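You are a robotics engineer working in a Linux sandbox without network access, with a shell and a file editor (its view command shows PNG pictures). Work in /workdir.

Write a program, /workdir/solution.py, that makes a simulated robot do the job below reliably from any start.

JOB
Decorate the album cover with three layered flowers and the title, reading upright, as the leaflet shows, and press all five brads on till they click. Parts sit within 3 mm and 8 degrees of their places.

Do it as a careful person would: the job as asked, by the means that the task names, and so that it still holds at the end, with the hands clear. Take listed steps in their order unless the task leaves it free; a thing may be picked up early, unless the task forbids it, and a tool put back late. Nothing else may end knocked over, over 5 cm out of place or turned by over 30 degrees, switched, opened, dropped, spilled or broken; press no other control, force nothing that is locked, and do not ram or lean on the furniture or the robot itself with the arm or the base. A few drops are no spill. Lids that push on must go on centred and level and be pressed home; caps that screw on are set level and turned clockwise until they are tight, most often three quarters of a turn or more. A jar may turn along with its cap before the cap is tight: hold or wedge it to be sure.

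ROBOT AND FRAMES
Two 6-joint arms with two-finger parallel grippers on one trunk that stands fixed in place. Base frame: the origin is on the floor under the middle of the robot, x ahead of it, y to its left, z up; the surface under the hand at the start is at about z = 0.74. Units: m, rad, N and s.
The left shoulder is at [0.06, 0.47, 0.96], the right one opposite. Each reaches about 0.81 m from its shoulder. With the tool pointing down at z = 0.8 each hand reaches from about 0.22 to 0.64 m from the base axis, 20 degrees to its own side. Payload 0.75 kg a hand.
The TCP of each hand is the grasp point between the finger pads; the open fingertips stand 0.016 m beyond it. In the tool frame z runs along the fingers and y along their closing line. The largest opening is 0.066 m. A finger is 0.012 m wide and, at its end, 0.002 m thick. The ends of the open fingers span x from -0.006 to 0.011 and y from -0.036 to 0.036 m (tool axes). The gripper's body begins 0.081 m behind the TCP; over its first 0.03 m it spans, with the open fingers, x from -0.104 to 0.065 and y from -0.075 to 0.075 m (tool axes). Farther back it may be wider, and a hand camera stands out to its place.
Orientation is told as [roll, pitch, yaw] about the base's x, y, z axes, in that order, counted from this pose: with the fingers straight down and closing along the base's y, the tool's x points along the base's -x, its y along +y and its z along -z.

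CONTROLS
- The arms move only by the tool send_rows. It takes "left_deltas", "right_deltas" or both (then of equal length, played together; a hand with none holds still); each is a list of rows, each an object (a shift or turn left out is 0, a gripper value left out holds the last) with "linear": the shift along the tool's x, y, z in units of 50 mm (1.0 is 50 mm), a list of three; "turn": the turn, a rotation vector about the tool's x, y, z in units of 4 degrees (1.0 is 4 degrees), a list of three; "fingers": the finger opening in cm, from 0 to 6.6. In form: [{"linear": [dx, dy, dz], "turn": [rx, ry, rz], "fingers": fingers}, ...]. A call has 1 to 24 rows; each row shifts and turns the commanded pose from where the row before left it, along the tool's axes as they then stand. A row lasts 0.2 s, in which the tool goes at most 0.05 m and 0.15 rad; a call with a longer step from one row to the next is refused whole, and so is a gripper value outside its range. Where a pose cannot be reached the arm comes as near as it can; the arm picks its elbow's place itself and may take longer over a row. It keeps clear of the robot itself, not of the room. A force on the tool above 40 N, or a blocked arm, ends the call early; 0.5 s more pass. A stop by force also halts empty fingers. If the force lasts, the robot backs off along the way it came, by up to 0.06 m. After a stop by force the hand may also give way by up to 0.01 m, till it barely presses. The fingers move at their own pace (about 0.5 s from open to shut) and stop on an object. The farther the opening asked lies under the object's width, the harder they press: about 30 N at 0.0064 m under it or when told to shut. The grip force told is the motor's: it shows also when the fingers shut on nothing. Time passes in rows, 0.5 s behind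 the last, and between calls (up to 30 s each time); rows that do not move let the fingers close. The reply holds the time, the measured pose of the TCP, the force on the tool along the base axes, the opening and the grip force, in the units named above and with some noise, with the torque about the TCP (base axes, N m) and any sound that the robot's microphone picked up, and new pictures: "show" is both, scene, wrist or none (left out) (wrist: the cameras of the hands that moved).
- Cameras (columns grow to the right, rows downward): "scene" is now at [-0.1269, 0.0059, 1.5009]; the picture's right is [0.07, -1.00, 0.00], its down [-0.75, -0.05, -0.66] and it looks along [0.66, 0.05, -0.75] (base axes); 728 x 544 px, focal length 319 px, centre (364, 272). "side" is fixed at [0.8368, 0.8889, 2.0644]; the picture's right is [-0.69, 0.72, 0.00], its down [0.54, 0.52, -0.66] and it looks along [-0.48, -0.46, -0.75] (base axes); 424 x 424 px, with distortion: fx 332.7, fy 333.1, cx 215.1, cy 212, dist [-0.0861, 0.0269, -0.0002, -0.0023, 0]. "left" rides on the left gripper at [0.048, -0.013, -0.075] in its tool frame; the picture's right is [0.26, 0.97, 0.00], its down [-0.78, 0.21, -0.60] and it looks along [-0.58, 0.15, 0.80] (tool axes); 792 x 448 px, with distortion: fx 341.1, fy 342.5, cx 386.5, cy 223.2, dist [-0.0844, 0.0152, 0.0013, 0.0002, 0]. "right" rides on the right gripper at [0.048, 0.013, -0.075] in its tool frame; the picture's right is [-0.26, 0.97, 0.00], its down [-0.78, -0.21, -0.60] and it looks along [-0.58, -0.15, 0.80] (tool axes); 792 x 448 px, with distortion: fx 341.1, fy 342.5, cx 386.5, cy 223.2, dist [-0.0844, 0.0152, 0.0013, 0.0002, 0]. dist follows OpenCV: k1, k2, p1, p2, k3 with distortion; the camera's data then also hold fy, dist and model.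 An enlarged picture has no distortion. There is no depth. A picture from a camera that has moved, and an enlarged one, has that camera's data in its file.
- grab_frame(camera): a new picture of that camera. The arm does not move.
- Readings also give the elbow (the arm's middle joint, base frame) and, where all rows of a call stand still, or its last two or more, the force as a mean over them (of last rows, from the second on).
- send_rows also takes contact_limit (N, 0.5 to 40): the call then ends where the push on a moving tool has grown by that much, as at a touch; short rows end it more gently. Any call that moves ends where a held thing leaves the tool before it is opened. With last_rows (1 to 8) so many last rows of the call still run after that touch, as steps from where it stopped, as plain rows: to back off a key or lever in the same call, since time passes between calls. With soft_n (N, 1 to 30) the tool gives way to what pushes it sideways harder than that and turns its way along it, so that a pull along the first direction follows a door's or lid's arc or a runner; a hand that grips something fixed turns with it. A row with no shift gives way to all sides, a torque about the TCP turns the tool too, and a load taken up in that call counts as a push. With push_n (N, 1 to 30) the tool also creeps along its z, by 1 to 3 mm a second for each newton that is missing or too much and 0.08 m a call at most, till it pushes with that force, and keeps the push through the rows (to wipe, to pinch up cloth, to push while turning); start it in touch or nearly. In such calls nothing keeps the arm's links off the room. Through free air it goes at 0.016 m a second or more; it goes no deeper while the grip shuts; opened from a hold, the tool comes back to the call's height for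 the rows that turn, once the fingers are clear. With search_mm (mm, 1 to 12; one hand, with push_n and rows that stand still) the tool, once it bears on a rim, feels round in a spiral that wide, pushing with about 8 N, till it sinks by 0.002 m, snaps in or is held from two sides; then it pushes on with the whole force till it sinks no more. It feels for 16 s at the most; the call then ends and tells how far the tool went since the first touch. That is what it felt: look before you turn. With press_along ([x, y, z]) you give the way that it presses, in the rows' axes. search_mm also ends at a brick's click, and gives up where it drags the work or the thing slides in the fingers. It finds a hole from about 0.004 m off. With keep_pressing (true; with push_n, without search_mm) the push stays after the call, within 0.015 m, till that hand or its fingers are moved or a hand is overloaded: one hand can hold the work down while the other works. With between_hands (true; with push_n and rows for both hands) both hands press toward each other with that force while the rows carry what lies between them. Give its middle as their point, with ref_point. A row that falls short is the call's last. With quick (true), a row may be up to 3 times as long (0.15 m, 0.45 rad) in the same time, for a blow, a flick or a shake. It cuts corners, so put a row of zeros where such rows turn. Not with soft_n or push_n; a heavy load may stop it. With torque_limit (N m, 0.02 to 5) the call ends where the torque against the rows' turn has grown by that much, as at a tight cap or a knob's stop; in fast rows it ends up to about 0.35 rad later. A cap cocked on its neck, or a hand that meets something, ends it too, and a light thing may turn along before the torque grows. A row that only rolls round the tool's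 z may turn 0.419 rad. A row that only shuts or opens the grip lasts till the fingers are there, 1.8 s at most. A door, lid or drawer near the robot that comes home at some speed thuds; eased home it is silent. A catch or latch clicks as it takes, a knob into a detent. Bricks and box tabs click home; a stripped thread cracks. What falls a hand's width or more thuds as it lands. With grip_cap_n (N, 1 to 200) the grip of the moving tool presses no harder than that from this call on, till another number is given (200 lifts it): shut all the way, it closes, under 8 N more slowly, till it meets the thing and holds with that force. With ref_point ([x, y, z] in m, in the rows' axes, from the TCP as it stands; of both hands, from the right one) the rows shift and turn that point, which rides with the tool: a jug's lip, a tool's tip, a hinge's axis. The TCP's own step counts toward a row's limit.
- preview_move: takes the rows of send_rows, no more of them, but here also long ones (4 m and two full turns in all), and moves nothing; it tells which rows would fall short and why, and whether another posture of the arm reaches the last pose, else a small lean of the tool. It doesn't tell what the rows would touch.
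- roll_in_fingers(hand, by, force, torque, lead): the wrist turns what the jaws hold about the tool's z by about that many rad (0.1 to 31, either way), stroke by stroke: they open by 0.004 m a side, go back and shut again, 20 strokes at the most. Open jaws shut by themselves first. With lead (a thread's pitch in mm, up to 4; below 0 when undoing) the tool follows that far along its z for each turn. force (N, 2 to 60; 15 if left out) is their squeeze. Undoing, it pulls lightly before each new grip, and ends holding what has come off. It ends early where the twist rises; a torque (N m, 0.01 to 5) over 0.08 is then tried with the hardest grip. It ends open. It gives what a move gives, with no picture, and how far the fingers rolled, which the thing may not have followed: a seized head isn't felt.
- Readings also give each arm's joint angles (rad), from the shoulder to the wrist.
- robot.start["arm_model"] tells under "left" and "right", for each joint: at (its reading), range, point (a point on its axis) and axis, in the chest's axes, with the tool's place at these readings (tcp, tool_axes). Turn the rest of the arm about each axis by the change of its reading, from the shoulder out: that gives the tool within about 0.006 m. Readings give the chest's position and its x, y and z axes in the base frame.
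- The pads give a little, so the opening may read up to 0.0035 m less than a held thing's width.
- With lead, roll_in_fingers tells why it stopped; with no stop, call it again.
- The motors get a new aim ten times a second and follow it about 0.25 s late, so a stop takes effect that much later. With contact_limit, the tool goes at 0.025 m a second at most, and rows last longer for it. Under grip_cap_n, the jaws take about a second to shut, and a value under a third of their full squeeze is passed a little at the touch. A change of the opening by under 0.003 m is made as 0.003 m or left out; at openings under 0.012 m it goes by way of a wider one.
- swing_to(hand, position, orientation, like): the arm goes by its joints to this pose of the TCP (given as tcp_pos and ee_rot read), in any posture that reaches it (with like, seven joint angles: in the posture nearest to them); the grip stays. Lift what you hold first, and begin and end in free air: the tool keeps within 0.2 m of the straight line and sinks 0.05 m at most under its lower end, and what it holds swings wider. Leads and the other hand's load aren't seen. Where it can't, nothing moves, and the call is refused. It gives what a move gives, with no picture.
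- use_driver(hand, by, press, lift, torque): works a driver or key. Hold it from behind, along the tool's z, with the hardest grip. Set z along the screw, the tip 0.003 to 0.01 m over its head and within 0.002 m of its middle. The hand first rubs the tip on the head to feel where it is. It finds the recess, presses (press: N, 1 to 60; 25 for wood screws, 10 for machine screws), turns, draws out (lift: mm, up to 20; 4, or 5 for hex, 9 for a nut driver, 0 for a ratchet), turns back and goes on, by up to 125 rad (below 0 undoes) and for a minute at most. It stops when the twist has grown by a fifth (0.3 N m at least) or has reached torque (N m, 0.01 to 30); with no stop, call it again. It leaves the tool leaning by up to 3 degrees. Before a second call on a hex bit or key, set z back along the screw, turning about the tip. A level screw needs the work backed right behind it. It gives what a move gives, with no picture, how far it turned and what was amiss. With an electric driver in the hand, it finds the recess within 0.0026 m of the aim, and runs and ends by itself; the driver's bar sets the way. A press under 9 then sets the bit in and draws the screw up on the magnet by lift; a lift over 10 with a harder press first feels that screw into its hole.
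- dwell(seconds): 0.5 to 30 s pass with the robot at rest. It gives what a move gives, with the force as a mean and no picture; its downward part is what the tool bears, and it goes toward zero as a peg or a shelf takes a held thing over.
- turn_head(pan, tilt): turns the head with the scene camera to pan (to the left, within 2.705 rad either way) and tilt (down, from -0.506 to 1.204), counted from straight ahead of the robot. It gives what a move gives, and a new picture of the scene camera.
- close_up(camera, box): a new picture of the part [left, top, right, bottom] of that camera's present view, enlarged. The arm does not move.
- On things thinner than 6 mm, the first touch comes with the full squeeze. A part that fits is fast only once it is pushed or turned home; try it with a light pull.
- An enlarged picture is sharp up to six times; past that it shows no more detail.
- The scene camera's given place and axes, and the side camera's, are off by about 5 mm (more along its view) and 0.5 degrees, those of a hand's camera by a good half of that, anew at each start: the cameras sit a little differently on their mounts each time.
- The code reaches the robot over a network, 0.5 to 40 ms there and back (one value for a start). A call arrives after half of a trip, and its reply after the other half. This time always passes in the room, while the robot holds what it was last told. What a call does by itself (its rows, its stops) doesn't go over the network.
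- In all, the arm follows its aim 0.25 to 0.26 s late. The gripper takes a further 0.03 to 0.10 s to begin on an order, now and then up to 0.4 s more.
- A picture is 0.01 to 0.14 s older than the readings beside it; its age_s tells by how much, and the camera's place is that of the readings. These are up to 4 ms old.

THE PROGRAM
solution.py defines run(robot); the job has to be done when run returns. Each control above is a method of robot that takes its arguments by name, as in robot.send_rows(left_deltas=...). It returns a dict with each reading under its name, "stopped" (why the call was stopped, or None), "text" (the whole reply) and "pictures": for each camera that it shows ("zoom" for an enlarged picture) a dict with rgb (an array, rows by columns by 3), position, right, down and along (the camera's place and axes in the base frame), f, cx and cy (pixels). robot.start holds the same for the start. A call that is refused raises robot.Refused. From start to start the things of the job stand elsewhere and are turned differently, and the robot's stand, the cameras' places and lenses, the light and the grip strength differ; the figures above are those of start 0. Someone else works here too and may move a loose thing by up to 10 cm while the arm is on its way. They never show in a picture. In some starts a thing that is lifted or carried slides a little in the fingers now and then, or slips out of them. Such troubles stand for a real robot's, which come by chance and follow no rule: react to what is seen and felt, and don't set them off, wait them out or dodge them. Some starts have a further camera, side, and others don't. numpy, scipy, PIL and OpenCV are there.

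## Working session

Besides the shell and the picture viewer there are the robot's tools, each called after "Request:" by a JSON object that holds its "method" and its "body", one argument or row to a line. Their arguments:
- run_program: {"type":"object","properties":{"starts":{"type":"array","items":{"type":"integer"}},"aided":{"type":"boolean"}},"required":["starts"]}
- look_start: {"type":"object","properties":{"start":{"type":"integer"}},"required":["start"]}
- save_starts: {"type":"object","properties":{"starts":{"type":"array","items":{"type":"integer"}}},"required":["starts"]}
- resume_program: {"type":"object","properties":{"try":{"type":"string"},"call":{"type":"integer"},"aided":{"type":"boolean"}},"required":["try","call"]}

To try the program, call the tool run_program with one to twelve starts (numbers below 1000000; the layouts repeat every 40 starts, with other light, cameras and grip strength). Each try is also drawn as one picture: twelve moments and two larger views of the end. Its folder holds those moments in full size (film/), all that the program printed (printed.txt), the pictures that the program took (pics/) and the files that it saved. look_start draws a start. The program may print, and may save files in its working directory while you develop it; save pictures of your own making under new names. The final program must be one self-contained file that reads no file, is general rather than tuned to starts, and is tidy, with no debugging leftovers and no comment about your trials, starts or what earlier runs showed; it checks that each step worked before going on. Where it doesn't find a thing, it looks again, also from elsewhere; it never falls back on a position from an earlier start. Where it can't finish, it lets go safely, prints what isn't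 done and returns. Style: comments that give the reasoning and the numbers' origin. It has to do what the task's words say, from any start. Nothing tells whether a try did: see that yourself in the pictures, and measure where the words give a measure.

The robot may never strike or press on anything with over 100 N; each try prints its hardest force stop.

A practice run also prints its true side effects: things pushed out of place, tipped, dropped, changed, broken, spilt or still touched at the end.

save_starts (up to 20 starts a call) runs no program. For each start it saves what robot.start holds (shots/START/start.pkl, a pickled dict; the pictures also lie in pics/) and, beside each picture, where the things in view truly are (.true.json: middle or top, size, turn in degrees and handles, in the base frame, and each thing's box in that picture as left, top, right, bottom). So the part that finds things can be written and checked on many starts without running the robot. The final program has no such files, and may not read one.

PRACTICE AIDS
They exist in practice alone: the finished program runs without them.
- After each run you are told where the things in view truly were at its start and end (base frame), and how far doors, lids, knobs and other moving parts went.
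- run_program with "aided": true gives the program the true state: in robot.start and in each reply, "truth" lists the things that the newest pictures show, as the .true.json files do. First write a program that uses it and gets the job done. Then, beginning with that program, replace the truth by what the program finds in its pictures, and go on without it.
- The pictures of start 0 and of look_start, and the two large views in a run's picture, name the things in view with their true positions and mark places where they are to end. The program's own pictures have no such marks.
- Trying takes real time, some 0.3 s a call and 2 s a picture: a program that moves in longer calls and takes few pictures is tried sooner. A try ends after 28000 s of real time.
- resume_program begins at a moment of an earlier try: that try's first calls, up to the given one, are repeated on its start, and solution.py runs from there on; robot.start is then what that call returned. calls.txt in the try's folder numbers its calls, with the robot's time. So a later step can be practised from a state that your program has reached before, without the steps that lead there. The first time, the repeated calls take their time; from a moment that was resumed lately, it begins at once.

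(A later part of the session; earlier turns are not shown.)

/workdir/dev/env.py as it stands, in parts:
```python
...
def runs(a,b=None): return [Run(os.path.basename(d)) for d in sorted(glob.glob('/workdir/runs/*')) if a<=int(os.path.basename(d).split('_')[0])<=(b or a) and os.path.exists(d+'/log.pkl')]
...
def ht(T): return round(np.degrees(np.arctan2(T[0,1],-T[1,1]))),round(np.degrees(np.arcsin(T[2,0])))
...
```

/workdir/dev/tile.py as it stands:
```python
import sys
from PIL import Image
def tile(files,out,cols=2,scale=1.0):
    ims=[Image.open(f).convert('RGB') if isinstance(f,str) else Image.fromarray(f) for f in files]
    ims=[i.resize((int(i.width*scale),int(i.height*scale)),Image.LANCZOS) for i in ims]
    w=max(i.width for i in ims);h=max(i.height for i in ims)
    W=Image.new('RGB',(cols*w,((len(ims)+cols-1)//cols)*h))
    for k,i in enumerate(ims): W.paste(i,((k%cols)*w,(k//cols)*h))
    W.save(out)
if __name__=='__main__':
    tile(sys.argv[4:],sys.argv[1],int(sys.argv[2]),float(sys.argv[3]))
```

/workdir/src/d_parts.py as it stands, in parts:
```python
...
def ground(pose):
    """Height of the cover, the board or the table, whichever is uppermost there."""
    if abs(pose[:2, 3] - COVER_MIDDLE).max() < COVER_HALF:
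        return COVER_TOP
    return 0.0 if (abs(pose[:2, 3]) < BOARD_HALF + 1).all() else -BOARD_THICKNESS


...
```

View /workdir/view/a.png

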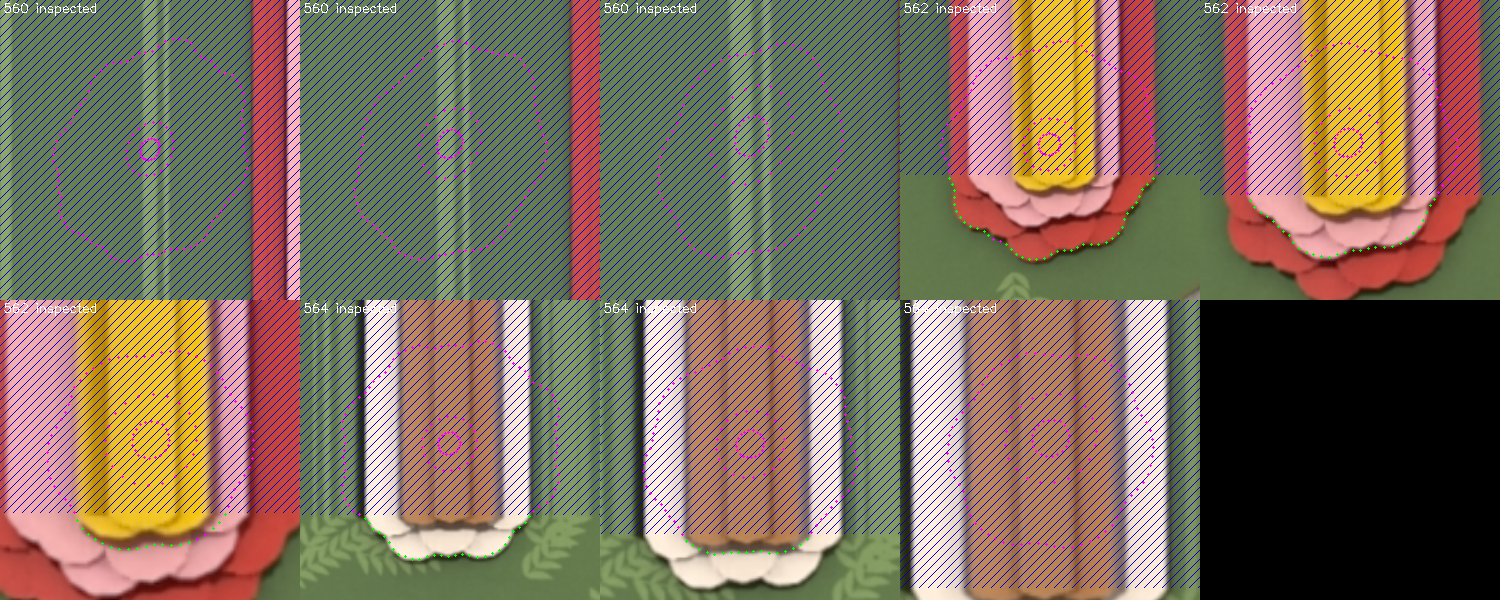

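```bash
cd /workdir; python - <<'E'
import sys; sys.path.insert(0,'dev')
from env import *
np.set_printoptions(precision=1)
for r in runs(13,15):
    print(r.dir[-14:],[(d['hand'][0],d['toe'][:3,3].round(1).tolist(),round(float(d['quality']),2)) for d in r['toe']])
    f=r['follow']; out=[]
    for a,b in zip(f,f[1:]):
        if 'set_down' in a['who'] and 'set_down' not in b['who']:
            p=a['pose']; out.append(f"{a['hand'][0]} z{p[2,3]-ground(p):.1f} t{ht(p)[1]} b{np.degrees(p[2,1]):.1f} w{a['width']:.0f}")
    print('    ',' | '.join(out))
E
```

```text
uns/013_start1 [('r', [-0.9, 5.0, 14.0], 0.92), ('l', [-6.0, 3.2, 15.3], 0.95)]
     l z1.5 t35 b-0.6 w49 | l z1.4 t26 b0.1 w37
ns/013_start12 [('r', [-3.4, -1.6, 17.6], 0.9), ('l', [-3.3, 2.1, 21.1], 0.97)]
     l z1.2 t34 b-0.3 w49 | l z1.1 t39 b-0.1 w49 | l z0.6 t25 b0.3 w37 | l z0.3 t25 b0.2 w37 | r z10.3 t-50 b-1.0 w13 | r z9.8 t-49 b-0.2 w12
ns/013_start19 [('r', [-5.0, -0.6, 13.9], 0.83), ('l', [-1.6, -0.3, 15.5], 0.95)]
     l z0.9 t30 b-0.3 w49 | l z0.7 t25 b-0.2 w37
uns/013_start9 [('r', [2.0, -1.2, 14.7], 0.9), ('l', [-1.7, -1.8, 13.5], 0.91)]
     r z1.7 t25 b0.3 w26
uns/014_start1 [('r', [-0.9, 5.0, 14.0], 0.92), ('l', [-5.9, 3.2, 15.3], 0.93)]
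     l z1.8 t34 b-0.3 w49 | l z1.5 t25 b0.3 w37 | r z1.8 t25 b-0.3 w13 | r z1.1 t30 b-0.4 w13 | r z0.8 t26 b-0.2 w13 | r z1.2 t26 b-0.2 w13 | r z1.8 t26 b-0.6 w13 | r z0.8 t24 b-0.2 w13 | r z0.7 t24 b-0.4 w13 | r z2.6 t26 b-0.2 w13 | r z0.5 t25 b-0.1 w13 | r z1.3 t27 b-0.3 w13 | r z2.1 t25 b-0.2 w13
ns/014_start11 [('r', [-1.7, -1.0, 16.4], 0.95), ('l', [-1.4, -0.7, 18.2], 0.95)]
     r z0.3 t24 b0.3 w26 | r z1.0 t27 b-0.4 w13 | r z0.8 t24 b0.0 w13 | r z0.4 t25 b-0.6 w13 | r z4.4 t26 b1.0 w10 | r z11.2 t-47 b-1.9 w13 | r z1.6 t23 b-0.8 w13 | r z1.0 t24 b-0.6 w13 | r z1.5 t29 b-0.0 w13 | r z0.6 t25 b-0.4 w13 | r z0.4 t27 b-0.5 w13 | r z1.5 t27 b-0.1 w13
ns/014_start16 [('r', [-3.2, -2.8, 16.7], 0.93), ('l', [-0.4, -1.9, 17.3], 0.83)]
     l z0.6 t29 b-0.2 w49 | l z0.5 t33 b0.2 w49 | l z0.1 t21 b0.4 w37
ns/014_start19 [('r', [-5.0, -0.6, 13.8], 0.83), ('l', [-1.6, -0.2, 15.4], 0.95)]
     l z1.1 t29 b-0.4 w49 | l z0.7 t24 b0.6 w37
ns/014_start25 [('r', [-4.6, 0.2, 19.1], 0.92), ('l', [1.0, 0.3, 13.4], 0.98)]
     l z0.9 t29 b-0.6 w49 | l z0.9 t25 b-0.1 w37 | r z1.5 t31 b0.9 w13 | r z1.6 t23 b-0.3 w13 | r z0.6 t23 b-0.4 w13 | r z0.8 t22 b-0.7 w13 | r z1.2 t23 b-0.8 w13 | r z-0.1 t23 b-0.0 w13 | r z1.1 t24 b-0.2 w13 | r z0.1 t22 b-0.4 w13 | r z0.4 t22 b-0.4 w13
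uns/014_start9 [('r', [2.0, -1.2, 14.8], 0.91), ('l', [-1.7, -1.8, 13.5], 0.92)]
     r z1.4 t25 b-0.4 w26 | l z1.2 t35 b-0.1 w13 | r z1.0 t25 b-0.5 w13 | r z0.9 t25 b-0.5 w13 | r z1.5 t28 b-0.2 w13 | r z1.3 t28 b-0.6 w13 | r z1.0 t30 b-0.4 w13 | l z1.0 t35 b0.1 w13 | l z0.7 t34 b-0.2 w13 | r z1.2 t29 b-0.8 w13 | l z0.8 t34 b0.3 w13 | r z1.4 t31 b0.0 w13 | l z1.2 t34 b0.5 w13
ns/015_start11 [('r', [-1.7, -1.0, 16.3], 0.95), ('l', [-1.3, -0.7, 18.2], 0.95)]
     l z-0.2 t23 b0.4 w49 | r z0.4 t25 b0.1 w26 | r z3.2 t31 b0.5 w10 | r z8.3 t-49 b1.0 w13
ns/015_start21 [('r', [-6.2, -1.1, 18.2], 0.97), ('l', [-6.5, -0.1, 17.6], 0.93)]
     l z1.4 t35 b-1.0 w49 | l z1.0 t25 b0.1 w37 | r z1.3 t14 b0.5 w13 | l z10.3 t-49 b-0.6 w13 | l z9.2 t-47 b-0.7 w13
ns/015_start25 [('r', [-4.6, 0.2, 19.1], 0.92), ('l', [1.0, 0.3, 13.4], 0.97)]
     l z0.9 t29 b-0.2 w49 | l z1.4 t26 b0.1 w37 | r z2.3 t15 b0.1 w13 | r z10.0 t-48 b-0.5 w13 | r z9.8 t-48 b-1.0 w13
ns/015_start28 [('r', [-4.1, 1.3, 13.3], 0.97), ('l', [-4.6, -2.0, 14.9], 0.81)]
     l z3.1 t30 b0.3 w49 | l z3.2 t25 b-0.2 w37 | r z0.8 t25 b0.1 w26 | r z1.1 t25 b0.5 w26 | r z1.5 t23 b-0.7 w13
ns/015_start38 [('r', [-2.6, -2.6, 18.5], 0.93), ('l', [1.5, -0.7, 12.9], 0.87)]
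     l z2.8 t34 b-0.1 w49 | l z1.6 t25 b-0.5 w37
uns/015_start4 [('r', [0.6, -0.7, 8.9], 0.91), ('l', [-5.0, -0.9, 17.3], 0.91)]
     r z1.1 t29 b0.3 w26 | r z1.0 t25 b-0.3 w26 | r z0.3 t25 b0.1 w26 | r z1.3 t23 b0.8 w13 | r z1.7 t24 b0.6 w13 | r z0.8 t35 b0.5 w13
```

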